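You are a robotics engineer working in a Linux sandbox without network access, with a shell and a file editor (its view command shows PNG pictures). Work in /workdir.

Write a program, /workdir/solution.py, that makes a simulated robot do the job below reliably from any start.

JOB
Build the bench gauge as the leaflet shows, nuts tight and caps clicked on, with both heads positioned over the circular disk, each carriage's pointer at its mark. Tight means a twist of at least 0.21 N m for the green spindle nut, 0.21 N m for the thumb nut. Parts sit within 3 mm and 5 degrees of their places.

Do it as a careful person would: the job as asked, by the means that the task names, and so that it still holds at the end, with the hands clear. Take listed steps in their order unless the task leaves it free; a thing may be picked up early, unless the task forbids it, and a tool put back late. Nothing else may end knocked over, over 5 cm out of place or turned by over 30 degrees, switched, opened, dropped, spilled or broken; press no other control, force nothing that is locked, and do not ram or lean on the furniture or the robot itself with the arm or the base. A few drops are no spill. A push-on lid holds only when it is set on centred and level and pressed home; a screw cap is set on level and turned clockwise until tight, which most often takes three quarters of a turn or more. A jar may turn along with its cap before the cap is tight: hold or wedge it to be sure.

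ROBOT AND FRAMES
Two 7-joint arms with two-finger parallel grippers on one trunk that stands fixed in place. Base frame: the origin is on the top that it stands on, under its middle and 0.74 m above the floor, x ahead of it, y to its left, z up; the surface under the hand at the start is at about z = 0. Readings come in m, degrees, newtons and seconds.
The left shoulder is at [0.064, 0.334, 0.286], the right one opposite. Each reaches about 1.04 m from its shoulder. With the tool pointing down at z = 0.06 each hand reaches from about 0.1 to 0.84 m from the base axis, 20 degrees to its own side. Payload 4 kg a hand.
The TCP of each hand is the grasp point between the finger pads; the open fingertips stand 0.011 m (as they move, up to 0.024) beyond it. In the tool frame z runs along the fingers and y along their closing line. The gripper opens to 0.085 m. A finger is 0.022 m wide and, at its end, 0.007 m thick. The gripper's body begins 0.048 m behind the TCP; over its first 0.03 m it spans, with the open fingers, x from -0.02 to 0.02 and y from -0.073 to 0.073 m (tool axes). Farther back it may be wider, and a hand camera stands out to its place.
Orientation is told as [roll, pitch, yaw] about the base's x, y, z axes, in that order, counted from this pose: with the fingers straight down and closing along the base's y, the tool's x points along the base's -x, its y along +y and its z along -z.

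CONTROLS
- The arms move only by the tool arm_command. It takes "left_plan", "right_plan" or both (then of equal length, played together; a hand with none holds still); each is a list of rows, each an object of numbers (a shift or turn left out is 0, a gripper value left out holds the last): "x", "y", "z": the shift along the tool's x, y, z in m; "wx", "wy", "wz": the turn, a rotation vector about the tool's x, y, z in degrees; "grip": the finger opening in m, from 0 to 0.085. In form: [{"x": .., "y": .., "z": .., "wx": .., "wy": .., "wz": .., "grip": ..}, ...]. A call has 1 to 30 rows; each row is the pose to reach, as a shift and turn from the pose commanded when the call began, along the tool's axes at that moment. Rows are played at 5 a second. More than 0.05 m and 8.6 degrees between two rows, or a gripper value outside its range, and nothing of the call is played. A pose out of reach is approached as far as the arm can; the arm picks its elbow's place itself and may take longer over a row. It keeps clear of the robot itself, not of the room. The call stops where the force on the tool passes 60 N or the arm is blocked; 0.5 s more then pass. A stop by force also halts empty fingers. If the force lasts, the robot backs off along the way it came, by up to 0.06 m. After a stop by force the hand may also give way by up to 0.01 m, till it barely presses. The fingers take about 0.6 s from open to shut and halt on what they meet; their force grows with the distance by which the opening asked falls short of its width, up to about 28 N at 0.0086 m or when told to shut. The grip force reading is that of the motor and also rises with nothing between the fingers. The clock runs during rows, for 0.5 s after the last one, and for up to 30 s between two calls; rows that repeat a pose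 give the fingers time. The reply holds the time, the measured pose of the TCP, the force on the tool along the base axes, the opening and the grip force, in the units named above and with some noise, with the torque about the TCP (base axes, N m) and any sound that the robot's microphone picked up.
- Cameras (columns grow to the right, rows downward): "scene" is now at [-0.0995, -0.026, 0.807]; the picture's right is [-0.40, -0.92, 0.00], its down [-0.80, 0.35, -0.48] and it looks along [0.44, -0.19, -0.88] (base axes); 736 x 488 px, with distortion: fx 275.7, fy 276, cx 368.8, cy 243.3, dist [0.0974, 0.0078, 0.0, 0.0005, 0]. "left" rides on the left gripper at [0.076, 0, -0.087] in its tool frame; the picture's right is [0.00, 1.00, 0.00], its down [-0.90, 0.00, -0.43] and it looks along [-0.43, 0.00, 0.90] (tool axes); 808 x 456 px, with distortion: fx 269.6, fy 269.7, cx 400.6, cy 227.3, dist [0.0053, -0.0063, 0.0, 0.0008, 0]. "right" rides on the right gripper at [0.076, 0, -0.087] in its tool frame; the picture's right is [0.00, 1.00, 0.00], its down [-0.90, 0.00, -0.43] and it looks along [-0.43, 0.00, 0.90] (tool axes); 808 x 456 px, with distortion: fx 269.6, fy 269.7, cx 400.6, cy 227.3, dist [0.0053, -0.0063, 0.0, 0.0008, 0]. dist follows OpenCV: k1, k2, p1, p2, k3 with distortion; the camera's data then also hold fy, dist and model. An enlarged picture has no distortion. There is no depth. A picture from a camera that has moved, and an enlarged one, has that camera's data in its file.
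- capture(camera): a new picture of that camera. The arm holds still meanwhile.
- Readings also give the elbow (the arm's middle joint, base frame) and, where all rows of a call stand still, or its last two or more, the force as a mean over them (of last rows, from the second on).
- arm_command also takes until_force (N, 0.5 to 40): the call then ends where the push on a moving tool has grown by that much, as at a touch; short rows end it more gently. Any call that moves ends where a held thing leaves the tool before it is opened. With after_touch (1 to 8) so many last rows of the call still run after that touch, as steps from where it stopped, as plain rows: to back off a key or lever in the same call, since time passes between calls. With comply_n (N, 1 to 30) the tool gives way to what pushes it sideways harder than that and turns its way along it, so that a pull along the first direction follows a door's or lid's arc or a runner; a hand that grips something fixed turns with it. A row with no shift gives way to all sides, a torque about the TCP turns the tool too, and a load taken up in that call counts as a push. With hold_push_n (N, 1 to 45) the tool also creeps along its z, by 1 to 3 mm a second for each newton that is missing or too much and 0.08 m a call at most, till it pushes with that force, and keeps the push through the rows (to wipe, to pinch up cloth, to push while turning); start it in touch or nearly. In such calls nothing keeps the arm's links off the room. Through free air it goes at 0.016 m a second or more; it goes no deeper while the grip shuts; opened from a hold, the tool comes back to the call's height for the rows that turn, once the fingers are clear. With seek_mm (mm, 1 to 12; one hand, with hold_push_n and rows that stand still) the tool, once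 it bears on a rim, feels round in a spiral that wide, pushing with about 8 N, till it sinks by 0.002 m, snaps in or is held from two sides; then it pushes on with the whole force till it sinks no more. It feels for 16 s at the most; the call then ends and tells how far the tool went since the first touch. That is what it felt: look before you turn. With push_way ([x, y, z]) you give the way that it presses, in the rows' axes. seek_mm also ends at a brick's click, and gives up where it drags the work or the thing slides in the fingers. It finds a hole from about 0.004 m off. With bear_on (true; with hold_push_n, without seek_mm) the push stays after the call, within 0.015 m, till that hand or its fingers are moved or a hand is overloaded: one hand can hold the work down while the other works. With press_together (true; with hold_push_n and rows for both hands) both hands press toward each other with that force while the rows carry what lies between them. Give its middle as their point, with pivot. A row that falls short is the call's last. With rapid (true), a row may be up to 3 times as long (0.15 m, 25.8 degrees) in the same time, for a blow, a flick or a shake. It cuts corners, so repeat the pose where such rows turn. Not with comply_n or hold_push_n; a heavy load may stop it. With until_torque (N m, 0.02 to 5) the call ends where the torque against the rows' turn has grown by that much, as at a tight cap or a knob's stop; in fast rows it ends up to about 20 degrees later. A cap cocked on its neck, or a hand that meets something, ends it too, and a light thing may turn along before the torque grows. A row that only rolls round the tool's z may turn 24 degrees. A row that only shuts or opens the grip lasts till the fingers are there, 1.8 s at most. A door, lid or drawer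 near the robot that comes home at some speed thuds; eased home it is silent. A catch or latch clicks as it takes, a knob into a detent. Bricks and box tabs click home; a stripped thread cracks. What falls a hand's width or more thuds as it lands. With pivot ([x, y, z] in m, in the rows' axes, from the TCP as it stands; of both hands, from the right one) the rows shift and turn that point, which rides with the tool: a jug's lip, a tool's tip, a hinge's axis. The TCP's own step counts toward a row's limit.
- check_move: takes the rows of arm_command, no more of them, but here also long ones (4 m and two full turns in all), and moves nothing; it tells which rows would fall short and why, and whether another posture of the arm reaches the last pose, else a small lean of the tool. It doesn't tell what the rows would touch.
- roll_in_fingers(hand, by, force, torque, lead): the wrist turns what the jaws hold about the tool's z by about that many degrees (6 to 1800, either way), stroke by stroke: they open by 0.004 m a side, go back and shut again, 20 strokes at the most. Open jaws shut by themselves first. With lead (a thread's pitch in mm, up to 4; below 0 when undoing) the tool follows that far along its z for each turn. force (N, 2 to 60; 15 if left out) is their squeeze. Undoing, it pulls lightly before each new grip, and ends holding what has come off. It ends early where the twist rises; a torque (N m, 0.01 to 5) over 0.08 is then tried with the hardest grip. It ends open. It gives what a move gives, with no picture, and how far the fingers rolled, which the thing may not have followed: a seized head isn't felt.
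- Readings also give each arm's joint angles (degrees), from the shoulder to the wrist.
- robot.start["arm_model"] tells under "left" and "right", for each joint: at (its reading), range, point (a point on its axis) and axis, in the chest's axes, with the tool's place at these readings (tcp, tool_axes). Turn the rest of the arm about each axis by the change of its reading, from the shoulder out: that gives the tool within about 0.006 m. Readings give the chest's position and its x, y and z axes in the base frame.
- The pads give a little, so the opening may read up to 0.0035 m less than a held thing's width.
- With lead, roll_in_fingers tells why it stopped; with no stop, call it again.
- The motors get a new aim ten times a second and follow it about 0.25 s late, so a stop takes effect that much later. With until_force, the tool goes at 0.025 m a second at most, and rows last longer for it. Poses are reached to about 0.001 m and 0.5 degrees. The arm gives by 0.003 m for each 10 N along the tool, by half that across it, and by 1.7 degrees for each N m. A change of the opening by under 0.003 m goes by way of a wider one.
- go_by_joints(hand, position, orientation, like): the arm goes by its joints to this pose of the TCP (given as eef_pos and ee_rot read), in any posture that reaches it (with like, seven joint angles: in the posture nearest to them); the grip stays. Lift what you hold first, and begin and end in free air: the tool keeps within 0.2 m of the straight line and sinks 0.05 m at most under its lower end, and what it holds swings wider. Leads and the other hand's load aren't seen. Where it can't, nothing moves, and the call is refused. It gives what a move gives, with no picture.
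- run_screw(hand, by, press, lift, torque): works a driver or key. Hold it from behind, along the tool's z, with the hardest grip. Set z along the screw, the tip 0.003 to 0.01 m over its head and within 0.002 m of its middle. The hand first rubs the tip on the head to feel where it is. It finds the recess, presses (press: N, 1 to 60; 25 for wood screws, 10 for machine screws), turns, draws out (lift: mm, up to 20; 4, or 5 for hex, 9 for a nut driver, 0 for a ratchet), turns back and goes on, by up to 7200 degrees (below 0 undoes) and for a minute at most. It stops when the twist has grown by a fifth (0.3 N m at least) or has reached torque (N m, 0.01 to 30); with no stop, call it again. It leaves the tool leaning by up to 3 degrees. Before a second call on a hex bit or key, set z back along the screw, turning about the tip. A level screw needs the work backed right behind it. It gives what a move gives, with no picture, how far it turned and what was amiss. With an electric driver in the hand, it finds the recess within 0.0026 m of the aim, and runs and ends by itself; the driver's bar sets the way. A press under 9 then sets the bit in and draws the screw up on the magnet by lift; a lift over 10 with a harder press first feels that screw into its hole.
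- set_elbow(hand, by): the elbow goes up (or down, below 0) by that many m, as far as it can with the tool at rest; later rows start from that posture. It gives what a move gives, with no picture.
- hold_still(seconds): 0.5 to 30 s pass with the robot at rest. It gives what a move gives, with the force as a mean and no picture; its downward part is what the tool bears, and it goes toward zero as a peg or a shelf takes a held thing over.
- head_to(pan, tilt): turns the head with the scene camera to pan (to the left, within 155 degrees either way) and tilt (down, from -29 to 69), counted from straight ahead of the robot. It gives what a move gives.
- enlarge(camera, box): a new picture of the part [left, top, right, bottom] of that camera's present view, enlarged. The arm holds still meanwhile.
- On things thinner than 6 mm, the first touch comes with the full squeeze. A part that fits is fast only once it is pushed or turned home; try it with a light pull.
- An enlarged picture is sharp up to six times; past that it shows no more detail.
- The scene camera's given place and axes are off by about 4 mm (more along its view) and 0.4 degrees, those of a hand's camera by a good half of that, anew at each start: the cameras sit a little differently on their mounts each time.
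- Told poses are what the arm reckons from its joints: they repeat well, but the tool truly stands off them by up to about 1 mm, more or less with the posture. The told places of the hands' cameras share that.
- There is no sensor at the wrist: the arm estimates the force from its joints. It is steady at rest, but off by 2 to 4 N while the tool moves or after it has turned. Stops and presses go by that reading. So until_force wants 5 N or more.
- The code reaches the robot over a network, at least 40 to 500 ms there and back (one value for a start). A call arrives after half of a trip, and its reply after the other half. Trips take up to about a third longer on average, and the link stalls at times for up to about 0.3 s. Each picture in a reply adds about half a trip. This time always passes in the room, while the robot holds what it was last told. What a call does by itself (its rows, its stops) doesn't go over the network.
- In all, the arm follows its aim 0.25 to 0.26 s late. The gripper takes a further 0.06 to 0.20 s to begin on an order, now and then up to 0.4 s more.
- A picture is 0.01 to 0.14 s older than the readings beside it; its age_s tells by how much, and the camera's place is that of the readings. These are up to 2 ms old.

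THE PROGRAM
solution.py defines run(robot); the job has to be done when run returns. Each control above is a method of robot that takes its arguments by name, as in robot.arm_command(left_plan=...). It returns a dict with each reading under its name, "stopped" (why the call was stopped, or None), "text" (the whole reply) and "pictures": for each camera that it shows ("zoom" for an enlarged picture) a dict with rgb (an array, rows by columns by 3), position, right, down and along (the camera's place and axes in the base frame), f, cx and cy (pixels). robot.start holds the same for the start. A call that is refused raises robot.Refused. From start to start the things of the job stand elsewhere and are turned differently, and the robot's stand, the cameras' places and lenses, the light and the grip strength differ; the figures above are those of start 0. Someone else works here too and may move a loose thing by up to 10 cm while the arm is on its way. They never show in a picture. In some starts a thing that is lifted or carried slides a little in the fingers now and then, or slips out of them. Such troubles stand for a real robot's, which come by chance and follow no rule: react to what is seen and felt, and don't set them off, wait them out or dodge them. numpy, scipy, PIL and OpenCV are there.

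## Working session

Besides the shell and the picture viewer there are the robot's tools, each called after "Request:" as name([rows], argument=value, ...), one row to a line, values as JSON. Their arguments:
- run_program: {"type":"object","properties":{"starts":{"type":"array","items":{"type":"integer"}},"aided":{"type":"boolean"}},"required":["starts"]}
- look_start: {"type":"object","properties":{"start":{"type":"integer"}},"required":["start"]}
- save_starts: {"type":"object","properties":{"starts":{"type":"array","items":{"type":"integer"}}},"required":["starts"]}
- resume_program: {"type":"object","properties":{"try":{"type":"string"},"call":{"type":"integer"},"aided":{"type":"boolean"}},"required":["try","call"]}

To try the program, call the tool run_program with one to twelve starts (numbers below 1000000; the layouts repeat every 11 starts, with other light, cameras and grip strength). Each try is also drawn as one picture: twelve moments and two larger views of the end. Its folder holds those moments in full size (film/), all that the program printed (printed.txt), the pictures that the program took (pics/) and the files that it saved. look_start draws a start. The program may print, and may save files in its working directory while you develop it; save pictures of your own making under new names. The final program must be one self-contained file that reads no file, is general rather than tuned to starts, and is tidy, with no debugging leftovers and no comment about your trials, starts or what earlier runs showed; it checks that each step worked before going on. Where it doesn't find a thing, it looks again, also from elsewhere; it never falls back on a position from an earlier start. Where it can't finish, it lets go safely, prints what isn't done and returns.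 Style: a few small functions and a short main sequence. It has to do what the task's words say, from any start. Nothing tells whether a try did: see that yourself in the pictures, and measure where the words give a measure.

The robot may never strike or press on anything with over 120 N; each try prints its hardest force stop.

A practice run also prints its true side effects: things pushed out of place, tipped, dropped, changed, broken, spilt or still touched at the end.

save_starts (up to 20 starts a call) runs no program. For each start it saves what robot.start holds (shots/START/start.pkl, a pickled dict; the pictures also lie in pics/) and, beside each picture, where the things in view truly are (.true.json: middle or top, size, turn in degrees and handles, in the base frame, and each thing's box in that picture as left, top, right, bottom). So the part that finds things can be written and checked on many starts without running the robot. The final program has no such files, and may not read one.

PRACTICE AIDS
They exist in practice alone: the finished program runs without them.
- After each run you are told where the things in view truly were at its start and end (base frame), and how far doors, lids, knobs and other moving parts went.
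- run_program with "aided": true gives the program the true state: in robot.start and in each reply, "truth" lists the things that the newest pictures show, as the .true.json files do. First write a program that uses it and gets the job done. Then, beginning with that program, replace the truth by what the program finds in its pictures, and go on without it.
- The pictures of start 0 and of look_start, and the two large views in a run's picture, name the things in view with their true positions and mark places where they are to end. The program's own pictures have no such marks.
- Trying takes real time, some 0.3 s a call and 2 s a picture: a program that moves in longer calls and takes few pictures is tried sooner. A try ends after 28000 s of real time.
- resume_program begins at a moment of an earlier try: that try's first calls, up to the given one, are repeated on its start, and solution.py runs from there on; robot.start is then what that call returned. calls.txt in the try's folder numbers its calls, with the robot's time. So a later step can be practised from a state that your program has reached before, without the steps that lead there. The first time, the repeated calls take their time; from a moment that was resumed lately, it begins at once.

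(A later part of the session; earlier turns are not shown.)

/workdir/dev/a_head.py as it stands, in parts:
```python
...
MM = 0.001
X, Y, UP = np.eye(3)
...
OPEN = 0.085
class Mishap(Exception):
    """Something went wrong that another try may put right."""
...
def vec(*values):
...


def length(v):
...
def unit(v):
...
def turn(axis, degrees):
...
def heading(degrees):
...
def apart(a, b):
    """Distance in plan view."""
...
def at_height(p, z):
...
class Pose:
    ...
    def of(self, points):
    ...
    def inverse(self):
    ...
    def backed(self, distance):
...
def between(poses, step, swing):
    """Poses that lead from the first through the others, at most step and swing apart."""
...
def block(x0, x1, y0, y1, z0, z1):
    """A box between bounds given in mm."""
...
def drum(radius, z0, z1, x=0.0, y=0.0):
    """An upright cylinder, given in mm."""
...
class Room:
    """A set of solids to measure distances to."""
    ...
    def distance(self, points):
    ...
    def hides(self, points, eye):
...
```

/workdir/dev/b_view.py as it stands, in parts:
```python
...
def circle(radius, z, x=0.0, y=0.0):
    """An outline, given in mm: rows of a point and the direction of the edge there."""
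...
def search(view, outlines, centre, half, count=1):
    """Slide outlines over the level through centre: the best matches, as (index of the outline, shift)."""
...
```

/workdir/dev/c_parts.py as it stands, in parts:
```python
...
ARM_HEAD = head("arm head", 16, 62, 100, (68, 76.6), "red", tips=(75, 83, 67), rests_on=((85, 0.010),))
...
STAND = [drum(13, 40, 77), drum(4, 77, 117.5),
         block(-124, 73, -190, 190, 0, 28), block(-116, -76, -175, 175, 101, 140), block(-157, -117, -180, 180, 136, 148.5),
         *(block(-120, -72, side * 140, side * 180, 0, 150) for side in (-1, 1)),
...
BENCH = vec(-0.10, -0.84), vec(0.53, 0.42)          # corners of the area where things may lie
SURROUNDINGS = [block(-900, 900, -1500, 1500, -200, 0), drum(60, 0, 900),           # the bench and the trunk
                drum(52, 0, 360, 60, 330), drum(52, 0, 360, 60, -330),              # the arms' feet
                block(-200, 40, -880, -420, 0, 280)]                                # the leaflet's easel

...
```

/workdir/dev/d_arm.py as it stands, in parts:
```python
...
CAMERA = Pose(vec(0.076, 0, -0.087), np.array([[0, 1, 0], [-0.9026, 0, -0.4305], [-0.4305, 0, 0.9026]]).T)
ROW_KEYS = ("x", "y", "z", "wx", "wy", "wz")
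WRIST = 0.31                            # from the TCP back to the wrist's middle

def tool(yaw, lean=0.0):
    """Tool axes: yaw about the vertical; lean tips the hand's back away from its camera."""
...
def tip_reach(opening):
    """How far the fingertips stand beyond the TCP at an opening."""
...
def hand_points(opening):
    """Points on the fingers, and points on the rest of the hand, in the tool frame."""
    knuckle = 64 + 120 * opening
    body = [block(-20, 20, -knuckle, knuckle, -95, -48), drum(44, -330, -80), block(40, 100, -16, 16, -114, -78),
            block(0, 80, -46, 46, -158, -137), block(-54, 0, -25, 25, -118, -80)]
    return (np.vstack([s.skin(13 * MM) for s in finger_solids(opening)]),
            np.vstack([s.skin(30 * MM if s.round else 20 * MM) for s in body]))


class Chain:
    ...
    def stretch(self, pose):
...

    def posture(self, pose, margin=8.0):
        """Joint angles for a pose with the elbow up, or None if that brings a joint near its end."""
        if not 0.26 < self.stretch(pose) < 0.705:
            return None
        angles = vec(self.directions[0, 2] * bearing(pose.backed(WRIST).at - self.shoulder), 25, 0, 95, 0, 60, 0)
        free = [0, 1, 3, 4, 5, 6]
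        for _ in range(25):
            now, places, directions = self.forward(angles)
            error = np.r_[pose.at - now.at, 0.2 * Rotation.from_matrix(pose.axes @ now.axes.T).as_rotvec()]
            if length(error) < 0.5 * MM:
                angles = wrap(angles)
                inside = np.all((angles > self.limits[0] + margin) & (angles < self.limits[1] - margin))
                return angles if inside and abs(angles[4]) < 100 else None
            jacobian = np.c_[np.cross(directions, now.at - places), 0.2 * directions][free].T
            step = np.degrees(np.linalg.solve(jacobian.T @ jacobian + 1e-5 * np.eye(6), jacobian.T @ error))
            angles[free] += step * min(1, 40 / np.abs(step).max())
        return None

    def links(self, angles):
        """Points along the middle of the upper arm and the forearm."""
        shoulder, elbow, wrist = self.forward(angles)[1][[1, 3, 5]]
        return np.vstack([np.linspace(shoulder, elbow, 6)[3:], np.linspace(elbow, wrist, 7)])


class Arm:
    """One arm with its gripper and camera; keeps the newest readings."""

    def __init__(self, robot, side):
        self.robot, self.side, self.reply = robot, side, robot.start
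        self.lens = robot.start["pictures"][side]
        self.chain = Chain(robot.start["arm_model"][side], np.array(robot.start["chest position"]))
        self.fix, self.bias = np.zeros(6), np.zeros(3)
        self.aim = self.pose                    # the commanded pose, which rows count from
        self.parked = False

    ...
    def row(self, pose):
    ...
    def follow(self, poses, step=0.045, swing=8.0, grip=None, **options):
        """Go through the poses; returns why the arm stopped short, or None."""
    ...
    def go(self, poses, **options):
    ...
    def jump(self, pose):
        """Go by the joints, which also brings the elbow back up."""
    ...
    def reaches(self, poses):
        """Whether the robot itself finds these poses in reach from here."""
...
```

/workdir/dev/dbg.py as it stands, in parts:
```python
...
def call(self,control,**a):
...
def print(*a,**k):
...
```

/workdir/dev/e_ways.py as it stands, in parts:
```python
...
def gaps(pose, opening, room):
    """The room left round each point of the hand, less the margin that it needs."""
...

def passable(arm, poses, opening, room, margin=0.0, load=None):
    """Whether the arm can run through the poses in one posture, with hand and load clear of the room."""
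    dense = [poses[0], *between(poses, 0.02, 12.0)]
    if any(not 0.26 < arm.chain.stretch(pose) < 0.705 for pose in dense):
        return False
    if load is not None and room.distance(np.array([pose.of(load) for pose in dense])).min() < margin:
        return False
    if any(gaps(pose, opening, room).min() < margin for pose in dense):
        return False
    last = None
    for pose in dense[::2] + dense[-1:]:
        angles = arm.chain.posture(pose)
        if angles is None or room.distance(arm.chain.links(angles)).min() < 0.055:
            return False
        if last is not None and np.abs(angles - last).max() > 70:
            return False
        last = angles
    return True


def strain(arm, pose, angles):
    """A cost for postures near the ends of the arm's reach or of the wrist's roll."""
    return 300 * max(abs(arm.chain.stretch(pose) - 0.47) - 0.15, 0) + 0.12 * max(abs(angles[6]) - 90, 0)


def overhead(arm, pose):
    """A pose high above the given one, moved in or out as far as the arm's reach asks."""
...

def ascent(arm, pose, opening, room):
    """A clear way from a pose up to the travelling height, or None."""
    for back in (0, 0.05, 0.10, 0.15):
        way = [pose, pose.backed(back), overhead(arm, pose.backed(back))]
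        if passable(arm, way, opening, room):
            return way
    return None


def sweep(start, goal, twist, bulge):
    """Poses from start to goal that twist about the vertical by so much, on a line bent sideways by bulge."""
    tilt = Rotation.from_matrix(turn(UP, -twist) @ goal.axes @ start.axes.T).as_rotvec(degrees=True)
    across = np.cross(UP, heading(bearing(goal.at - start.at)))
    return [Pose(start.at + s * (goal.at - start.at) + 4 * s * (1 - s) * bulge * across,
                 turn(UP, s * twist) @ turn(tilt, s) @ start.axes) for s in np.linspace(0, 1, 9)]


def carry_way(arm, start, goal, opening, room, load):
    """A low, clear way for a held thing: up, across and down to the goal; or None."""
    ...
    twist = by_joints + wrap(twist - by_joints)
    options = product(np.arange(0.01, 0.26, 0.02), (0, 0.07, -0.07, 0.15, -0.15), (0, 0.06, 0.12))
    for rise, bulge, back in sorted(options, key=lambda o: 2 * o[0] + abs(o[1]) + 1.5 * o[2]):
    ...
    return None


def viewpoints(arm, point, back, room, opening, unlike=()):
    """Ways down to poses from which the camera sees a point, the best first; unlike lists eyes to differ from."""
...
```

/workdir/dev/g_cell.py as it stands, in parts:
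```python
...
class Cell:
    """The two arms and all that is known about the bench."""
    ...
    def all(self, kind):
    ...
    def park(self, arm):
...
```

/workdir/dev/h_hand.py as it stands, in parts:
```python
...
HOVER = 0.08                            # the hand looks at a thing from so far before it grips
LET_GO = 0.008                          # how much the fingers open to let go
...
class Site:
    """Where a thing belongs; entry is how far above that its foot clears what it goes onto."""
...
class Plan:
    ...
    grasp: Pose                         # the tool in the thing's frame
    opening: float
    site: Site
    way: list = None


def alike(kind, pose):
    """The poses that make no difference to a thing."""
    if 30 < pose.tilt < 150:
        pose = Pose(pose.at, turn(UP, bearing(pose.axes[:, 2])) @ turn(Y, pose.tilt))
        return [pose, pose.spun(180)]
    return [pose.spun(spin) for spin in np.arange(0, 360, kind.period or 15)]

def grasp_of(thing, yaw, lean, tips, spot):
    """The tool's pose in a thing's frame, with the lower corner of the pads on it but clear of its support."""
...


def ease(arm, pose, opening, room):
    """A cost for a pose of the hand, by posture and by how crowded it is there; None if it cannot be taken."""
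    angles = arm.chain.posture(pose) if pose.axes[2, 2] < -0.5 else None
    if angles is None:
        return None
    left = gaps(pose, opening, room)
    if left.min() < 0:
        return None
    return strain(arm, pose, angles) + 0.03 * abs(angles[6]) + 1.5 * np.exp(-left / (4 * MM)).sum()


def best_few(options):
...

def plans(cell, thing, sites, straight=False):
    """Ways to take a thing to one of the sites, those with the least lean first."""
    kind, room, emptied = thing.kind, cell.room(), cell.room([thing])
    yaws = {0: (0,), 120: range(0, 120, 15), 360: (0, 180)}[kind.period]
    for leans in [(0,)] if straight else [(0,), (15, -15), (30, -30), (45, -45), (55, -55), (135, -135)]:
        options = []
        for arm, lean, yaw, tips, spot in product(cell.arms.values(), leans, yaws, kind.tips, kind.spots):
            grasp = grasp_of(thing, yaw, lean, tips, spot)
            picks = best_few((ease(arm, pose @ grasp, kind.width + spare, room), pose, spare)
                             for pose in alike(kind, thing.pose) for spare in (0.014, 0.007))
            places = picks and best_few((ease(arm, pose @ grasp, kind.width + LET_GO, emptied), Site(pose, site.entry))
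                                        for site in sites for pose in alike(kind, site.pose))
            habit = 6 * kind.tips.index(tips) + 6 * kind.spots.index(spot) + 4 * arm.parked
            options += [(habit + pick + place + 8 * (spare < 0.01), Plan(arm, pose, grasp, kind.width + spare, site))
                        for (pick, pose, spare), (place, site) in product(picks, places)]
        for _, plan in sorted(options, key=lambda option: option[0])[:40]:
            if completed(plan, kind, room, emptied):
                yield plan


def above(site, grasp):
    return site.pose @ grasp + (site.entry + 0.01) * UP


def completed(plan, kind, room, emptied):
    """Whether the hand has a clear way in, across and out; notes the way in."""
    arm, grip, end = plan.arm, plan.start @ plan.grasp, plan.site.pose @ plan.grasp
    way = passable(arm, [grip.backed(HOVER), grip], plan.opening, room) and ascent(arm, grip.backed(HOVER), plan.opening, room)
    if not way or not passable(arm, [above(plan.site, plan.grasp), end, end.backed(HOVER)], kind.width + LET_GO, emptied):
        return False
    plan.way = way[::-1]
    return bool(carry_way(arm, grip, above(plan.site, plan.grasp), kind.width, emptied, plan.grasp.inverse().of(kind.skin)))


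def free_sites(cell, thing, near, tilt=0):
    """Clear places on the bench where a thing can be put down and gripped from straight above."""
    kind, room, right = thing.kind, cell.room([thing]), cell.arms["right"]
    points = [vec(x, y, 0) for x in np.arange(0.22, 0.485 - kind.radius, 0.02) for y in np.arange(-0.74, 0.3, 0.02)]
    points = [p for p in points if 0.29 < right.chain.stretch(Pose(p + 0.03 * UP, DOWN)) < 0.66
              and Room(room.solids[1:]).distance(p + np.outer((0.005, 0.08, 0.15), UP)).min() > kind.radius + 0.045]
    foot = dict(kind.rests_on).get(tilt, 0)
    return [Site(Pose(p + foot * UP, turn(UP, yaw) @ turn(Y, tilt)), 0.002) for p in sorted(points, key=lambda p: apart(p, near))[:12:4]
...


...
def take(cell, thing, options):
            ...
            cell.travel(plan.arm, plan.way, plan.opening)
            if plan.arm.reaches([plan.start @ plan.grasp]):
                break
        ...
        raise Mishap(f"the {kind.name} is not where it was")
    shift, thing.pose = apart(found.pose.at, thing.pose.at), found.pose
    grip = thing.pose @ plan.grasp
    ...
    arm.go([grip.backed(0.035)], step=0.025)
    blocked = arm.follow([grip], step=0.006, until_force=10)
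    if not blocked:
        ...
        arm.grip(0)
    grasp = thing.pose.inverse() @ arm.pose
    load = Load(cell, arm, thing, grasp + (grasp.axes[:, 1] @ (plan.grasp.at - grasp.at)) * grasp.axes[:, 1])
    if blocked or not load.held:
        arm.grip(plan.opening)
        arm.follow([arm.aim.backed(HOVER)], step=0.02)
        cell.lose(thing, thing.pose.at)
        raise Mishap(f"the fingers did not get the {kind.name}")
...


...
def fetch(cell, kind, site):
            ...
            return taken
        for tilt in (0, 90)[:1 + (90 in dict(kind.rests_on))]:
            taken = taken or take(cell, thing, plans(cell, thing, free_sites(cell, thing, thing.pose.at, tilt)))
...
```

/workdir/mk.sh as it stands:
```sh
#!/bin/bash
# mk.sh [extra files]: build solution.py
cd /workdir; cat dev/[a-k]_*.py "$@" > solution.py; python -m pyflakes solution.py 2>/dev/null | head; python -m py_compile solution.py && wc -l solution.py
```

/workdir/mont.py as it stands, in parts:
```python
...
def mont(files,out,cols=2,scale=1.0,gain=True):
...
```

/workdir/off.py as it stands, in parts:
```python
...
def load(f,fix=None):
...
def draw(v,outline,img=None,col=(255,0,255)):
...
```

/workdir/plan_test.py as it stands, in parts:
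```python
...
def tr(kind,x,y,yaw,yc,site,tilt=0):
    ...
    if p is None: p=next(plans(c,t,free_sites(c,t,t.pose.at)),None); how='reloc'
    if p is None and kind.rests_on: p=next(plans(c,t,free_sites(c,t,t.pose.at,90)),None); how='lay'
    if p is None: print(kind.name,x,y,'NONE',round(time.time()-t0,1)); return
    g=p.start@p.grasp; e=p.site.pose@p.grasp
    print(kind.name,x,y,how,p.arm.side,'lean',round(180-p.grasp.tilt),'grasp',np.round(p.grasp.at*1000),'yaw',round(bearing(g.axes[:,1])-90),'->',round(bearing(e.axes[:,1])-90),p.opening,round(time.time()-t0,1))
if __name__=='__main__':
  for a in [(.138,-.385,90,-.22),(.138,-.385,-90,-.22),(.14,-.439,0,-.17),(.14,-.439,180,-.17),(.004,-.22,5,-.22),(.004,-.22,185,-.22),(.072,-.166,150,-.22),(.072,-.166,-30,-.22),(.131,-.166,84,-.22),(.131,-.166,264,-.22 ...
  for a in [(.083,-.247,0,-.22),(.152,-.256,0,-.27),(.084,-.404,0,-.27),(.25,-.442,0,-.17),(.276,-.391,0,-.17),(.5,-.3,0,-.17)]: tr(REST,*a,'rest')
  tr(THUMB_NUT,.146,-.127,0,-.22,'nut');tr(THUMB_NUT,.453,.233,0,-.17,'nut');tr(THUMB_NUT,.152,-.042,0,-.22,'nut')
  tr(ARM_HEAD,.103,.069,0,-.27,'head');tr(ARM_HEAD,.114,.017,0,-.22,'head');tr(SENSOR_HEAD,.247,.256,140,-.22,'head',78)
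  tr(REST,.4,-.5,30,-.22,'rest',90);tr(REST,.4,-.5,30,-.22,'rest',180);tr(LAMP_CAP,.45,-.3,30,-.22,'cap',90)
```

Request:
run_program(starts=[2])

```text
start 2: the program ran to its end; ended at 38 s after 19 calls; force stops 0; side effects: none; picture: runs/015_start2/film.png
truly, at the start (base frame, m): brass spacer ring middle [0.486, -0.348, 0.005], turned 130.0 degrees; small turntable middle [0.41, -0.57, 0.014], turned 90.0 degrees; disk rest middle [0.31, -0.532, 0.009], turned 146.0 degrees; disk rest middle [0.152, -0.256, 0.009], turned 136.0 degrees; small circular disk middle [0.405, 0.017, 0.01], turned 67.0 degrees; clamp collar middle [0.46, -0.256, 0.005], turned -114.0 degrees; head bracket middle [0.118, -0.606, 0.006], turned 20.0 degrees; small arm head middle [0.103, 0.069, 0.055], turned 170.0 degrees; head bracket middle [0.352, -0.753, 0.006], turned -9.0 degrees; small sensor head middle [0.175, 0.169, 0.049], turned -20.0 degrees; green spindle nut middle [0.483, -0.189, 0.008], turned 63.0 degrees; thumb nut middle [0.281, 0.001, 0.008], turned 14.0 degrees; lamp cap middle [0.461, -0.428, 0.011], turned 62.0 degrees; thumb nut middle [0.371, 0.143, 0.008], turned -101.0 degrees; filter cap middle [0.417, -0.179, 0.011], turned -95.0 degrees; red carriage middle [0.248, -0.405, 0.148], slid to 0.0 (shut 0.0, open 0.105)
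truly, at the end (base frame, m): brass spacer ring middle [0.486, -0.348, 0.005], turned 130.0 degrees; small turntable middle [0.41, -0.57, 0.014], turned 90.0 degrees; disk rest middle [0.084, -0.404, 0.009], turned 171.0 degrees; disk rest middle [0.31, -0.532, 0.009], turned 146.0 degrees; small circular disk middle [0.405, 0.017, 0.01], turned 67.0 degrees; clamp collar middle [0.46, -0.256, 0.005], turned -114.0 degrees; head bracket middle [0.118, -0.606, 0.006], turned 20.0 degrees; small arm head middle [0.103, 0.069, 0.055], turned 170.0 degrees; head bracket middle [0.352, -0.753, 0.006], turned -9.0 degrees; small sensor head middle [0.175, 0.169, 0.049], turned -20.0 degrees; green spindle nut middle [0.483, -0.189, 0.008], turned 63.0 degrees; thumb nut middle [0.281, 0.001, 0.008], turned 14.0 degrees; lamp cap middle [0.461, -0.428, 0.011], turned 62.0 degrees; thumb nut middle [0.371, 0.143, 0.008], turned -101.0 degrees; filter cap middle [0.417, -0.179, 0.011], turned -95.0 degrees; blue carriage middle [0.248, -0.135, 0.148], slid to 0.0 (shut 0.0, open 0.105)
truly, parts that move: red carriage slides from 0 (shut) to 105 (open) mm: 0 at the start, 0 to 0 on the way, 0 at the end; blue carriage slides from 0 (shut) to 105 (open) mm: 0 at the start, 0 to 0 on the way, 0 at the end
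(0.083, -0.247, 90) left hand would fall short: row 2 (row 2: the arm would meet the other arm; short by 0.237 m and 0.0 degrees; no clear posture reaches the last pose from here; it does with the tool turned by [-21.0, 21.0, 0.0] degrees about the base axes)
(0.083, -0.235, 90) left hand would fall short: row 2 (row 2: the arm would meet the other arm; short by 0.235 m and 0.0 degrees; no clear posture reaches the last pose from here; it does with the tool turned by [-30.0, 0.0, 0.0] degrees about the base axes)
(0.083, -0.22, 90) left hand would fall short: row 2 (row 2: the arm would meet the other arm; short by 0.227 m and 0.0 degrees; no clear posture reaches the last pose from here; it does with the tool turned by [-21.0, -21.0, 0.0] degrees about the base axes)
(0.083, -0.2, 90) left hand would fall short: row 2 (row 2: the arm would meet the other arm; short by 0.203 m and 0.0 degrees; no clear posture reaches the last pose from here; it does with the tool turned by [-11.0, -11.0, 0.0] degrees about the base axes)
(0.05, -0.18, 90) every row is in reach
(0.02, -0.18, 90) every row is in reach
(0.1, -0.1, 90) every row is in reach
(0.08, -0.08, 90) every row is in reach
lean left hand would fall short: row 1, 2 (row 1: the arm would meet the other arm; short by 0.024 m and 20.0 degrees; no clear posture reaches the last pose from here)
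lean left hand would fall short: row 2 (row 2: the arm would meet the other arm; short by 0.273 m and 2.0 degrees; no clear posture reaches the last pose from here; it does with the tool turned by [-10.0, 10.0, 5.0] degrees about the base axes)
lean left hand would fall short: row 1, 2 (row 1: joint 6 at its end (1 is at the shoulder); short by 0.029 m and 18.0 degrees; no clear posture reaches the last pose from here; it does with the tool turned by [-27.0, -3.0, 12.0] degrees about the base axes)
[ 0.0903 -0.1904  0.2502] [ 78.4  32.3 -14.1  74.1   7.8  74.5 -32.5] [0.1099 0.112  0.6421]
[ 0.0301 -0.1898  0.2502] [ 84.8  32.2 -14.6  74.3   8.2  74.5 -39.5] [0.0859 0.1091 0.6429]
```

```bash
cd /workdir; cat > t.py <<'E'
exec(open('off.py').read())
ims=[]
for k in (1,2):
    v=load(f'runs/015_start2/v00{k}.pkl'); im=None
    for z in (0,50,100,150,200,250,300,400):
        im=draw(v,circle(30,z)[::2],im,(0,255,0)); im=draw(v,circle(47,z,60,-330)[::2],im)
    ims.append(im)
mont(ims,'view/m.png',2,0.95,gain=False)
E
python t.py
```

```text
(no output)
```

View /workdir/view/m.png

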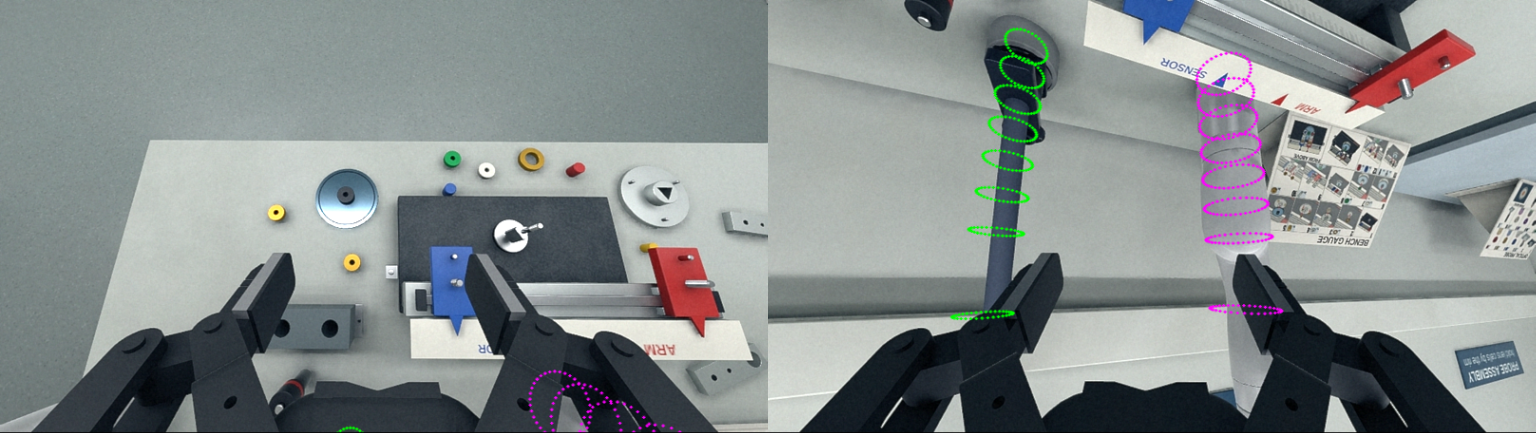

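```bash
cd /workdir; cat > dev/t_probe.py <<'E'


import re
def run(robot):
    cell=Cell(robot); cell.gauge=Pose(vec(.3245,-.27,0)); L,R=cell.arms['left'],cell.arms['right']
    cell.park(R)
    base=vec(.06,-.33,0)
    def probe(A,tag,axes,a,b,grip,solids):
        pa,pb=Pose(a,axes),Pose(b,axes)
        t=A.call('check_move',**{A.side+'_plan':[dict(A.row(p),grip=grip) for p in (Pose(at_height(a,0.3),axes),pa,pb)]})['text']
        m=re.search(r'\(row (\d): (.*?); short by ([\d.]+) m',t)
        if not m: print(tag,'ok'); return
        stop=b+float(m[3])*unit(a-b); f,bd=hand_points(grip); rm=Room(solids)
        print(tag,m[1],m[2][:40],np.round(stop*1000),'model gap',round(rm.distance(Pose(stop,axes).of(np.vstack([f,bd]))).min()*1000))
    B=[drum(47,0,360,60,-330)]; T=[drum(50,0,120),drum(15,0,900)]
    L.jump(Pose(vec(.16,-.15,.33),tool(180)))
    for g in (0.085,0.03):
        for yaw,lean in ((180,0),(225,0),(250,0),(250,-15),(250,-30)):
            probe(L,('L',g,yaw,lean),tool(yaw,lean),vec(.09,-.15,.03),vec(.06,-.33,.03),g,B)
    probe(L,'L trunk',tool(180),vec(.18,0,.03),vec(0,0,.03),0.03,T)
    probe(L,'L trunk',tool(180),vec(.0,-.18,.03),vec(0,0,.03),0.03,T)
    cell.park(L)
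    R.jump(Pose(vec(.3,-.5,.33),tool(180)))
    for az,yaw,lean in ((-70,110,-30),(-70,110,-45),(-70,290,45),(-70,110,-55),(0,180,-45)):
        probe(R,('R',az,yaw,lean),tool(yaw,lean),base+0.25*heading(az)+0.03*UP,base+0.03*UP,0.03,B)
    R.jump(Pose(vec(.3,-.5,.33),tool(290)))
    for az,yaw,lean in ((-70,290,30),(-70,290,45),(-70,290,55)):
        probe(R,('R',az,yaw,lean),tool(yaw,lean),base+0.25*heading(az)+0.03*UP,base+0.03*UP,0.03,B)
    R.jump(Pose(vec(.25,-.15,.33),tool(240)))
    for az,yaw,lean in ((70,240,-45),(70,240,-55),(70,230,-35)):
        probe(R,('R',az,yaw,lean),tool(yaw,lean),base+0.2*heading(az-10)+0.03*UP,base+0.03*UP,0.03,B+T)
E
./mk.sh dev/dbg.py dev/t_probe.py
```

```text
1589 solution.py
```

Request:
run_program(starts=[2])

```text
start 2: the program ran to its end; ended at 50 s after 29 calls; force stops 0; side effects: none; picture: runs/016_start2/film.png
truly, at the start (base frame, m): brass spacer ring middle [0.486, -0.348, 0.005], turned 130.0 degrees; small turntable middle [0.41, -0.57, 0.014], turned 90.0 degrees; disk rest middle [0.31, -0.532, 0.009], turned 146.0 degrees; disk rest middle [0.152, -0.256, 0.009], turned 136.0 degrees; small circular disk middle [0.405, 0.017, 0.01], turned 67.0 degrees; clamp collar middle [0.46, -0.256, 0.005], turned -114.0 degrees; head bracket middle [0.118, -0.606, 0.006], turned 20.0 degrees; small arm head middle [0.103, 0.069, 0.055], turned 170.0 degrees; head bracket middle [0.352, -0.753, 0.006], turned -9.0 degrees; small sensor head middle [0.175, 0.169, 0.049], turned -20.0 degrees; green spindle nut middle [0.483, -0.189, 0.008], turned 63.0 degrees; thumb nut middle [0.281, 0.001, 0.008], turned 14.0 degrees; lamp cap middle [0.461, -0.428, 0.011], turned 62.0 degrees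; thumb nut middle [0.371, 0.143, 0.008], turned -101.0 degrees; filter cap middle [0.417, -0.179, 0.011], turned -95.0 degrees; red carriage middle [0.248, -0.405, 0.148], slid to 0.0 (shut 0.0, open 0.105)
truly, at the end (base frame, m): brass spacer ring middle [0.486, -0.348, 0.005], turned 130.0 degrees; small turntable middle [0.41, -0.57, 0.014], turned 90.0 degrees; disk rest middle [0.084, -0.404, 0.009], turned 171.0 degrees; disk rest middle [0.31, -0.532, 0.009], turned 146.0 degrees; disk rest middle [0.152, -0.256, 0.009], turned 136.0 degrees; small circular disk middle [0.405, 0.017, 0.01], turned 67.0 degrees; clamp collar middle [0.46, -0.256, 0.005], turned -114.0 degrees; head bracket middle [0.118, -0.606, 0.006], turned 20.0 degrees; small arm head middle [0.103, 0.069, 0.055], turned 170.0 degrees; head bracket middle [0.352, -0.753, 0.006], turned -9.0 degrees; small sensor head middle [0.175, 0.169, 0.049], turned -20.0 degrees; green spindle nut middle [0.483, -0.189, 0.008], turned 63.0 degrees; thumb nut middle [0.281, 0.001, 0.008], turned 14.0 degrees; lamp cap middle [0.461, -0.428, 0.011], turned 62.0 degrees; thumb nut middle [0.371, 0.143, 0.008], turned -101.0 degrees; filter cap middle [0.417, -0.179, 0.011], turned -95.0 degrees
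truly, parts that move: red carriage slides from 0 (shut) to 105 (open) mm: 0 at the start, 0 to 0 on the way, 0 at the end; blue carriage slides from 0 (shut) to 105 (open) mm: 0 at the start, 0 to 0 on the way, 0 at the end
('L', 0.085, 180, 0) 3 the arm would meet the robot's body [  81. -204.   30.] model gap 5
('L', 0.085, 225, 0) 3 the arm would meet the other arm [  77. -230.   30.] model gap -3
('L', 0.085, 250, 0) 3 the arm would meet the robot's body [  78. -223.   30.] model gap 5
('L', 0.085, 250, -15) 3 the arm would meet the robot's body [  74. -245.   30.] model gap 7
('L', 0.085, 250, -30) 3 the arm would meet the robot's body [  70. -271.   30.] model gap 5
('L', 0.03, 180, 0) 3 the arm would meet the robot's body [  81. -204.   30.] model gap 12
('L', 0.03, 225, 0) 3 the arm would meet the other arm [  77. -230.   30.] model gap -3
('L', 0.03, 250, 0) 3 the arm would meet the robot's body [  78. -223.   30.] model gap 5
('L', 0.03, 250, -15) 3 the arm would meet the robot's body [  74. -245.   30.] model gap 7
('L', 0.03, 250, -30) 3 the arm would meet the robot's body [  70. -271.   30.] model gap -9
L trunk 3 the arm would meet the robot's body [70.  0. 30.] model gap -10
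L trunk 3 the arm would meet the robot's body [   0. -111.   30.] model gap -7
('R', -70, 110, -30) 3 joint 4 at its end (1 is at the shoulder [  90. -414.   30.] model gap 22
('R', -70, 110, -45) 3 the arm would meet the robot's body [  78. -380.   30.] model gap -15
('R', -70, 290, 45) 3 the arm would meet the robot's body [  81. -387.   30.] model gap -8
('R', -70, 110, -55) 3 the arm would meet the robot's body [  79. -382.   30.] model gap -14
('R', 0, 180, -45) 3 the arm would meet the robot's body [ 113. -330.   30.] model gap -15
('R', -70, 290, 30) 3 the arm would meet the robot's body [  91. -416.   30.] model gap -3
('R', -70, 290, 45) 3 the arm would meet the robot's body [  81. -387.   30.] model gap -8
('R', -70, 290, 55) 3 the arm would meet the robot's body [  79. -383.   30.] model gap -14
('R', 70, 240, -45) 3 the arm would meet the robot's body [  87. -284.   30.] model gap -15
('R', 70, 240, -55) 3 the arm would meet the robot's body [  87. -283.   30.] model gap -15
('R', 70, 230, -35) 3 joint 4 at its end (1 is at the shoulder [  92. -274.   30.] model gap -6
```

```bash
cd /workdir
python - <<'E'
s=open('dev/c_parts.py').read()
s=s.replace('''drum(60, 0, 900),           # the bench and the trunk
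                drum(52, 0, 360, 60, 330), drum(52, 0, 360, 60, -330),''','''                            # the bench
                drum(52, 0, 120), drum(20, 0, 900),                                 # the trunk
                drum(48, 0, 360, 60, 330), drum(48, 0, 360, 60, -330),''')
s=s.replace("136, 148.5)","141, 148.5)")
open('dev/c_parts.py','w').write(s)

s=open('dev/d_arm.py').read()
a=s.index("\n    def links("); b=s.index("\n\nclass Arm")
s=s[:a]+s[b:]
s=s.replace('''    knuckle = 64 + 120 * opening
    body = [block(-20, 20, -knuckle, knuckle, -95, -48), drum(44, -330, -80), block(40, 100, -16, 16, -114, -78),''','''    knee, knuckle = 35 + 460 * opening, 62 + 140 * opening
    body = [block(-20, 20, -knee, knee, -60, -48), block(-20, 20, -knuckle, knuckle, -95, -60), drum(40, -135, -80),
            drum(46, -350, -135), block(40, 100, -16, 16, -114, -78),''').replace("-114, -78),\n            block(0, 80, -46, 46, -158, -137), block(-54","-114, -78), block(0, 80, -46, 46, -158, -137),\n            block(-54")
s=s.replace("30 * MM if s.round else 20 * MM","24 * MM if s.round else 20 * MM")
s=s.replace("if not 0.26 < self.stretch(pose) < 0.705:","if not STRETCH[0] < self.stretch(pose) < STRETCH[1]:")
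s=s.replace("WRIST = 0.31 ","STRETCH = 0.255, 0.705                  # the least and the most from the shoulder to the wrist\nWRIST = 0.31 ")
s=s.replace("def posture(self, pose, margin=8.0)","def posture(self, pose, margin=5.0)")
open('dev/d_arm.py','w').write(s)

s=open('dev/e_ways.py').read()
a=s.index("def passable("); b=s.index("def strain(")
s=s[:a]+'''def passable(arm, poses, opening, room, margin=0.0, load=None):
    """Whether the arm can run through the poses in one posture, with hand and load clear of the room."""
    dense = [poses[0], *between(poses, 0.012, 10.0)]
    if any(not STRETCH[0] < arm.chain.stretch(pose) < STRETCH[1] for pose in dense):
        return False
    if load is not None and room.distance(np.array([pose.of(load) for pose in dense])).min() < margin:
        return False
    spare, last = 0.0, dense[0]
    for pose in dense:
        spare -= length(pose.at - last.at) + 0.2 * np.abs(pose.axes - last.axes).sum()
        if spare <= 0:
            spare = gaps(pose, opening, room).min() - margin
        if spare < 0:
            return False
        last = pose
    postures = [arm.chain.posture(pose) for pose in dense[::4] + dense[-1:]]
    return all(angles is not None for angles in postures) and np.abs(np.diff(postures, axis=0)).max() < 90


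'''+s[b:]
a=s.index("def ascent("); b=s.index("def sweep(")
s=s[:a]+'''def exits(pose):
    """First legs away from a pose, the plainest first: back along the fingers, then perhaps aside."""
    aside = [reach * heading(angle) for reach in (0.025, 0.05) for angle in range(0, 360, 45)]
    return ([[pose, pose.backed(back)] for back in (0, 0.04, 0.08, 0.14)]
            + [[pose, pose.backed(back), pose.backed(back) + shift] for back in (0.022, 0.05) for shift in aside])


def ascent(arm, pose, opening, room):
    """A clear way from a pose up to the travelling height, or None."""
    for legs in exits(pose):
        way = legs + [overhead(arm, legs[-1])]
        if passable(arm, way[-2:], opening, room, 3 * MM * (len(legs) > 2)) and passable(arm, legs, opening, room):
            return way
    return None


'''+s[b:]
a=s.index("    options = product(np.arange(0.01"); b=s.index("def viewpoints(")
s=s[:a]+'''    lifted = start + 0.005 * UP
    leaves = [legs for legs in exits(lifted) if passable(arm, legs, opening, room, -2 * MM, load)]
    for rise in np.arange(0.01, 0.28, 0.02):
        level = max(lifted.at[2], goal.at[2] - 0.01) + rise
        top = Pose(at_height(goal.at, level), goal.axes)
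        if not passable(arm, [top, goal], opening, room, -2 * MM):
            return None
        ways = (legs + [Pose(at_height(legs[-1].at, level), start.axes)] for legs in leaves if legs[-1].at[2] <= level)
        for _, way in zip(range(3), (way for way in ways if passable(arm, way[-2:], opening, room, -2 * MM, load))):
            for bulge in (0, 0.07, -0.07, 0.15, -0.15):
                across = sweep(way[-1], top, twist, bulge)
                if passable(arm, across[1:], opening, room, 7 * MM, load) and passable(arm, across[:2], opening, room, 0, load):
                    return way + across[1:] + [goal]
    return None


'''+s[b:]
open('dev/e_ways.py','w').write(s)

s=open('dev/h_hand.py').read()
s=s.replace('''    opening: float
    site: Site
    way: list = None
''','''    opening: float
    aside: float                        # the fingers close so far off its middle, and sweep it over
    site: Site
    way: list = None                    # from high up to where the hand looks
    approach: list = None               # from there to the grip

    @property
    def grip(self):
        return self.start @ self.grasp @ Pose(self.aside * Y)
''')
a=s.index("def plans("); b=s.index("def free_sites(")
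s=s[:a]+'''def plans(cell, thing, sites, straight=False):
    """Ways to take a thing to one of the sites, those with the least lean first."""
    kind, room, emptied = thing.kind, cell.room(), cell.room([thing])
    yaws = {0: (0,), 120: range(0, 120, 15), 360: (0, 180)}[kind.period]
    sweeps = [(0,), (-0.015, -0.008, 0.008, 0.015)][:1 + (kind.height < 0.025 and thing.pose.tilt < 30)]
    for asides, size in product(sweeps, (0,) if straight else (0, 15, 30, 45, 55, 75, 90, 110, 135)):
        options = []
        for arm, lean, yaw, tips, spot in product(cell.arms.values(), {size, -size}, yaws, kind.tips, kind.spots):
            grasp = grasp_of(thing, yaw, lean, tips, spot)
            ways = (Plan(arm, pose, grasp, kind.width + spare + 2 * abs(aside), aside, None)
                    for pose, spare, aside in product(alike(kind, thing.pose), (0.014, 0.007), asides))
            picks = best_few((ease(arm, plan.grip, plan.opening, room), plan) for plan in ways if plan.opening <= OPEN)
            places = picks and best_few((ease(arm, pose @ grasp, kind.width + LET_GO, emptied), Site(pose, site.entry))
                                        for site in sites for pose in alike(kind, site.pose))
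            habit = 6 * kind.tips.index(tips) + 6 * kind.spots.index(spot) + 4 * arm.parked
            options += [(habit + cost + 8 * (plan.opening < kind.width + 0.01), plan, places) for cost, plan in picks if places]
        for _, plan, places in sorted(options, key=lambda option: option[0] + option[2][0][0])[:16]:
            if lead_in(plan, kind, room):
                plan.site = next((site for _, site in places if can_deliver(plan, site, kind, emptied)), None)
                if plan.site:
                    yield plan


def above(site, grasp):
    return site.pose @ grasp + (site.entry + 0.01) * UP


def lead_in(plan, kind, room):
    """Find the way down to a grip, with a place on it from which the camera sees the thing."""
    arm, grip, top = plan.arm, plan.grip, plan.start.of(kind.paint[:, :3] * 0.9 + 0.004 * UP)
    others = Room([solid for solid in room.solids if length(solid.pose.at - plan.start.of(kind.middle)) > kind.radius])
    if not passable(arm, [grip, grip.backed(0.02)], plan.opening, room):
        return False
    rising = ascent(arm, grip.backed(HOVER), plan.opening, room) if passable(arm, [grip, grip.backed(HOVER)], plan.opening, room) else None
    rising = [grip, *rising] if rising else ascent(arm, grip, plan.opening, room)
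    dense = [grip, *between(rising, 0.01, 10)] if rising else []
    for k, pose in enumerate(dense):
        if HOVER - 0.005 < length(pose.at - grip.at) < 0.2 and others.hides(top, pose.of(CAMERA.at)).mean() < 0.15:
            passed = [p for p in rising if any(length(p.at - q.at) < 1e-6 for q in dense[:k])]
            plan.way, plan.approach = rising[len(passed):][::-1] + [pose], passed[::-1]
            return True
    return False


def can_deliver(plan, site, kind, room):
    arm, end = plan.arm, site.pose @ plan.grasp
    return (passable(arm, [above(site, plan.grasp), end, end.backed(HOVER)], kind.width + LET_GO, room)
            and carry_way(arm, plan.grip, above(site, plan.grasp), kind.width, room, plan.grasp.inverse().of(kind.skin)))


'''+s[b:]
s=s.replace('''            if plan.arm.reaches([plan.start @ plan.grasp]):''','''            if plan.arm.reaches(plan.approach):''')
a=s.index("    shift, thing.pose = apart("); b=s.index("    blocked = arm.follow([grip]")
s=s[:a]+'''    change, thing.pose = found.pose @ plan.start.inverse(), found.pose
    *approach, grip = [change @ pose for pose in plan.approach]
    if apart(grip.at, plan.grip.at) > 1.5 * MM and not passable(arm, [arm.aim, *approach, grip], plan.opening, cell.room(), -1 * MM):
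        raise Mishap(f"the {kind.name} needs another grasp")
    arm.go(approach + [grip.backed(0.022)], step=0.025)
'''+s[b:]
s=s.replace('''        arm.follow([arm.aim.backed(HOVER)], step=0.02)
        cell.lose''','''        arm.follow([grip.backed(0.022), *approach[::-1], plan.way[-1]], step=0.02)
        cell.lose''')
s=s.replace('''        for tilt in (0, 90)[:1 + (90 in dict(kind.rests_on))]:''','''        for tilt in (0, *dict(kind.rests_on[:1])):''')
open('dev/h_hand.py','w').write(s)
s=open('plan_test.py').read()
s=s.replace("t.pose.at,90)),None)","t.pose.at,kind.rests_on[0][0])),None)").replace("g=p.start@p.grasp","g=p.grip").replace("p.opening,round","round(p.opening,3),'aside',p.aside,'legs',len(p.approach),len(p.way),round")
open('plan_test.py','w').write(s)
E
time python plan_test.py
```

```text
head bracket 0.138 -0.385 reloc right lean 45 grasp [-18.   0.  26.] yaw 90 -> -225 0.05 aside 0 legs 1 4 1.7
head bracket 0.138 -0.385 direct right lean 45 grasp [23. -0. 26.] yaw -270 -> -180 0.05 aside 0 legs 1 4 0.5
head bracket 0.14 -0.439 direct right lean 30 grasp [20. -0. 28.] yaw -180 -> -180 0.05 aside 0 legs 1 4 0.4
head bracket 0.14 -0.439 reloc right lean 30 grasp [-15.   0.  28.] yaw -180 -> -225 0.05 aside 0 legs 1 4 0.9
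head bracket 0.004 -0.22 direct left lean 0 grasp [-10.   0.  26.] yaw -175 -> -180 0.05 aside 0 legs 1 4 0.5
head bracket 0.004 -0.22 direct left lean 0 grasp [15.  0. 26.] yaw 5 -> -180 0.05 aside 0 legs 1 4 0.5
head bracket 0.072 -0.166 direct left lean 0 grasp [-10.   0.  26.] yaw -30 -> -180 0.05 aside 0 legs 1 4 0.5
head bracket 0.072 -0.166 direct left lean 0 grasp [-10.   0.  26.] yaw -210 -> -180 0.05 aside 0 legs 1 4 0.5
head bracket 0.131 -0.166 NONE 3.8
head bracket 0.131 -0.166 NONE 3.7
head bracket 0.098 -0.142 direct left lean 0 grasp [-10.   0.  26.] yaw 63 -> 0 0.05 aside 0 legs 1 4 0.5
head bracket 0.114 -0.111 direct left lean 0 grasp [-10.   0.  26.] yaw -15 -> 0 0.05 aside 0 legs 1 4 0.5
head bracket 0.114 -0.111 direct left lean 0 grasp [15.  0. 26.] yaw -15 -> -180 0.05 aside 0 legs 1 4 0.5
head bracket 0.416 -0.462 direct right lean 0 grasp [15.  0. 26.] yaw 12 -> -180 0.05 aside 0 legs 1 4 0.5
disk rest 0.083 -0.247 direct left lean 15 grasp [-3.  0. 30.] yaw -105 -> -165 0.03 aside 0 legs 1 4 1.3
disk rest 0.152 -0.256 reloc left lean 45 grasp [-9.  0. 33.] yaw -30 -> -120 0.06 aside 0.015 legs 1 4 20.0
disk rest 0.084 -0.404 direct right lean 45 grasp [-9.  0. 29.] yaw -240 -> -180 0.03 aside 0 legs 3 2 1.2
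disk rest 0.25 -0.442 direct right lean 15 grasp [-3.  0. 30.] yaw -210 -> -180 0.03 aside 0 legs 1 4 0.7
disk rest 0.276 -0.391 direct right lean 15 grasp [-3.  0. 34.] yaw -240 -> -180 0.03 aside 0 legs 1 4 1.0
disk rest 0.5 -0.3 direct right lean 0 grasp [ 0.  0. 34.] yaw -180 -> -180 0.03 aside 0 legs 1 4 0.7
thumb nut 0.146 -0.127 reloc left lean 30 grasp [-5.  0. 28.] yaw 30 -> -225 0.044 aside 0 legs 1 4 2.2
thumb nut 0.453 0.233 direct left lean 0 grasp [ 0.  0. 28.] yaw -195 -> -240 0.044 aside 0 legs 1 4 0.6
thumb nut 0.152 -0.042 reloc right lean 30 grasp [-5.  0. 28.] yaw -75 -> -120 0.044 aside 0 legs 1 4 2.8
arm head 0.103 0.069 direct right lean 0 grasp [ 0.  0. 99.] yaw -90 -> -180 0.046 aside 0 legs 1 4 1.1
arm head 0.114 0.017 direct right lean 0 grasp [ 0.  0. 99.] yaw -105 -> -165 0.046 aside 0 legs 1 4 1.3
sensor head 0.247 0.256 lay right lean 75 grasp [-13.   0.  85.] yaw -220 -> -90 0.058 aside 0 legs 1 4 1.0
disk rest 0.4 -0.5 direct right lean 45 grasp [-19.   0.  29.] yaw 30 -> -180 0.03 aside 0 legs 1 5 4.2
disk rest 0.4 -0.5 NONE 1.5
lamp cap 0.45 -0.3 reloc right lean 55 grasp [18.  0. 29.] yaw -150 -> -60 0.036 aside 0 legs 3 2 6.0
real	1m1.169s
user	1m1.113s
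sys	0m0.154s
```

```bash
cd /workdir
python - <<'E'
s=open('dev/e_ways.py').read()
s=s.replace("for back in (0.022, 0.05) for shift in aside","for back in (0.007, 0.022, 0.05) for shift in aside")
open('dev/e_ways.py','w').write(s)
s=open('dev/h_hand.py').read()
s=s.replace('''    aside: float                        # the fingers close so far off its middle, and sweep it over
''','''    skew: Pose                          # the fingers close from so far off that grasp, and bring the thing in line
''').replace("@ Pose(self.aside * Y)","@ self.skew").replace("    site: Site\n    way","    site: Site = None\n    way")
a=s.index("def grasp_of("); b=s.index("def ease(")
s=s[:a]+'''def skews(kind):
    """For tight corners: (offset, extra opening) to close on a low thing from one side, or tipped sideways."""
    pad = (tip_reach(kind.width) - 7 * MM) * UP
    angle = min(np.degrees(np.arcsin((kind.height - 6 * MM) / (kind.width + 12 * MM))), 20)
    return [skew for side in (-1, 1) for skew in ((Pose(side * 0.016 * Y), 0.032),
                                                  (Pose(pad, turn(X, side * angle)) @ Pose(-pad), 0))]


def grasp_of(thing, yaw, lean, tips, spot, skew):
    """The tool's pose in a thing's frame, with the lower corner of the pads on it but clear of its support."""
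    kind, axes = thing.kind, tool(yaw, lean)
    point = vec(spot, 0, (tips + 7) * MM)
    pad = vec(-8 * MM * np.sin(np.radians(lean)), 0, tip_reach(kind.width) - 7 * MM)
    grasp = Pose(point - axes @ pad, axes)
    corners = np.array(list(product((-0.011, 0.011), np.array([-1, 1]) * (kind.width / 2 + 0.011), [tip_reach(kind.width)])))
    start = min(alike(kind, thing.pose), key=lambda pose: (pose @ grasp).axes[2, 2])
    lacking = thing.pose.of(kind.skin)[:, 2].min() + 2 * MM - (start @ grasp @ skew).of(corners)[:, 2].min()
    return grasp + max(lacking, 0) * start.axes[2]


'''+s[b:]
a=s.index("    sweeps = [(0,)"); b=s.index("        for _, plan, places in sorted(")
s=s[:a]+'''    plain = [(Pose(np.zeros(3)), 0)]
    skewed = skews(kind) if kind.height < 0.025 and thing.pose.tilt < 30 else []
    rounds = [(0, plain), (15, plain), (30, plain), (0, skewed), (15, skewed), (45, plain), (30, skewed), (55, plain),
              (45, skewed), (75, plain), (90, plain), (110, plain), (135, plain)]
    for size, offsets in rounds[:1] if straight else rounds:
        options = []
        for arm, lean, yaw, tips, spot, (skew, extra) in product(cell.arms.values(), {size, -size}, yaws, kind.tips,
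                                                                 kind.spots, offsets):
            grasp = grasp_of(thing, yaw, lean, tips, spot, skew)
            ways = (Plan(arm, pose, grasp, kind.width + spare + extra, skew)
                    for pose, spare in product(alike(kind, thing.pose), (0.014, 0.007)))
            picks = best_few((ease(arm, plan.grip, plan.opening, room), plan) for plan in ways if plan.opening <= OPEN)
            places = picks and best_few((ease(arm, pose @ grasp, kind.width + LET_GO, emptied), Site(pose, site.entry))
                                        for site in sites for pose in alike(kind, site.pose))
            habit = 6 * kind.tips.index(tips) + 6 * kind.spots.index(spot) + 4 * arm.parked
            options += [(habit + cost + 8 * (plan.opening - extra < kind.width + 0.01), plan, places)
                        for cost, plan in picks if places]
'''+s[b:]
s=s.replace('''    if not passable(arm, [grip, grip.backed(0.02)], plan.opening, room):
        return False
''','')
s=s.replace("foot = dict(kind.rests_on).get(tilt, 0)","foot = dict(kind.rests_on)[tilt] + 3.5 * MM if tilt else 0")
s=s.replace('''    arm.go(approach + [grip.backed(0.022)], step=0.025)
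''','''    approach = approach if approach and length(approach[-1].at - grip.at) < 0.025 else approach + [grip.backed(0.022)]
    arm.go(approach, step=0.02)
''').replace("[grip.backed(0.022), *approach[::-1], plan.way[-1]]","[*approach[::-1], plan.way[-1]]")
s=s.replace("grasp = thing.pose.inverse() @ arm.pose\n","grasp = thing.pose.inverse() @ arm.pose @ plan.skew.inverse()\n")
s=s.replace("    return strain(arm, pose, angles) + 0.03","    return strain(arm, pose, angles) + 0.03")
s=s.replace('''    angles = arm.chain.posture(pose) if pose.axes[2, 2] < -0.5 else None
    if angles is None:
        return None
    left = gaps(pose, opening, room)
    if left.min() < 0:
        return None
''','''    if pose.axes[2, 2] > -0.5 or not STRETCH[0] < arm.chain.stretch(pose) < STRETCH[1]:
        return None
    left = gaps(pose, opening, room)
    angles = arm.chain.posture(pose) if left.min() >= 0 else None
    if angles is None:
        return None
''')
open('dev/h_hand.py','w').write(s)
s=open('plan_test.py').read()
s=s.replace("'aside',p.aside","'skew',p.skew.at[1].round(3),round(p.skew.tilt),'gap',round(1000*c.room().distance(g.of(hand_points(round(p.opening,3))[1])).min())")
s=s.replace("for a in [(.138,-.385,90,-.22),(.138,-.385,-90,-.22),(.14,-.439,0,-.17),(.14,-.439,180,-.17),(.004,-.22,5,-.22),(.004,-.22,185,-.22),(.072,-.166,150,-.22),(.072,-.166,-30,-.22),(.131,-.166,84,-.22),(.131,-.166,264,-.22),(.098,-.142,63,-.22),(.114,-.111,-15,-.22),(.114,-.111,165,-.22),(.416,-.462,-168,-.22)]","for a in [(.138,-.385,90,-.22),(.131,-.166,84,-.22),(.131,-.166,264,-.22)]")
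s=s.replace("(.25,-.442,0,-.17),(.276,-.391,0,-.17),(.5,-.3,0,-.17)]","(.145,-.262,0,-.22),(.096,-.241,0,-.22)]")
s=s.replace("  tr(ARM_HEAD,.103,.069,0,-.27,'head');tr(ARM_HEAD,.114,.017,0,-.22,'head');","  ")
open('plan_test.py','w').write(s)
E
time python plan_test.py
```

```text
head bracket 0.138 -0.385 reloc right lean 45 grasp [-18.   0.  26.] yaw 90 -> -225 0.05 skew 0.0 0 gap 11 legs 1 4 1.4
head bracket 0.131 -0.166 direct left lean 0 grasp [-10.   0.  26.] yaw 84 -> 0 0.082 skew 0.016 0 gap 14 legs 3 2 0.8
head bracket 0.131 -0.166 direct left lean 0 grasp [-10.   0.  26.] yaw 84 -> -180 0.082 skew 0.016 0 gap 12 legs 3 2 0.7
disk rest 0.083 -0.247 direct left lean 15 grasp [-3.  0. 30.] yaw -105 -> -165 0.03 skew 0.0 0 gap 10 legs 1 4 1.2
disk rest 0.152 -0.256 reloc left lean 30 grasp [-5.  0. 30.] yaw -45 -> -225 0.03 skew 0.0 0 gap 3 legs 3 2 25.9
disk rest 0.084 -0.404 direct right lean 45 grasp [-9.  0. 29.] yaw -240 -> -180 0.03 skew 0.0 0 gap 5 legs 3 2 1.5
disk rest 0.145 -0.262 direct left lean 30 grasp [-5.  0. 30.] yaw -60 -> -165 0.03 skew 0.0 0 gap 5 legs 3 2 1.5
disk rest 0.096 -0.241 direct left lean 15 grasp [-3.  0. 30.] yaw -60 -> -165 0.03 skew 0.0 0 gap 11 legs 1 4 1.2
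thumb nut 0.146 -0.127 reloc left lean 30 grasp [-5.  0. 28.] yaw 30 -> -225 0.044 skew 0.0 0 gap 16 legs 1 4 3.1
thumb nut 0.453 0.233 direct left lean 0 grasp [ 0.  0. 28.] yaw -195 -> -240 0.044 skew 0.0 0 gap 61 legs 1 4 0.7
thumb nut 0.152 -0.042 reloc right lean 30 grasp [-5.  0. 28.] yaw -75 -> -120 0.044 skew 0.0 0 gap 12 legs 1 4 4.1
sensor head 0.247 0.256 lay right lean 75 grasp [-13.   0.  85.] yaw -220 -> -90 0.058 skew 0.0 0 gap 15 legs 1 4 1.1
disk rest 0.4 -0.5 direct right lean 45 grasp [-19.   0.  29.] yaw 30 -> -180 0.03 skew 0.0 0 gap 46 legs 1 5 5.4
disk rest 0.4 -0.5 NONE 7.7
lamp cap 0.45 -0.3 reloc right lean 55 grasp [18.  0. 29.] yaw -150 -> -60 0.036 skew 0.0 0 gap 35 legs 3 2 7.2
real	1m4.236s
user	1m4.141s
sys	0m0.170s
```

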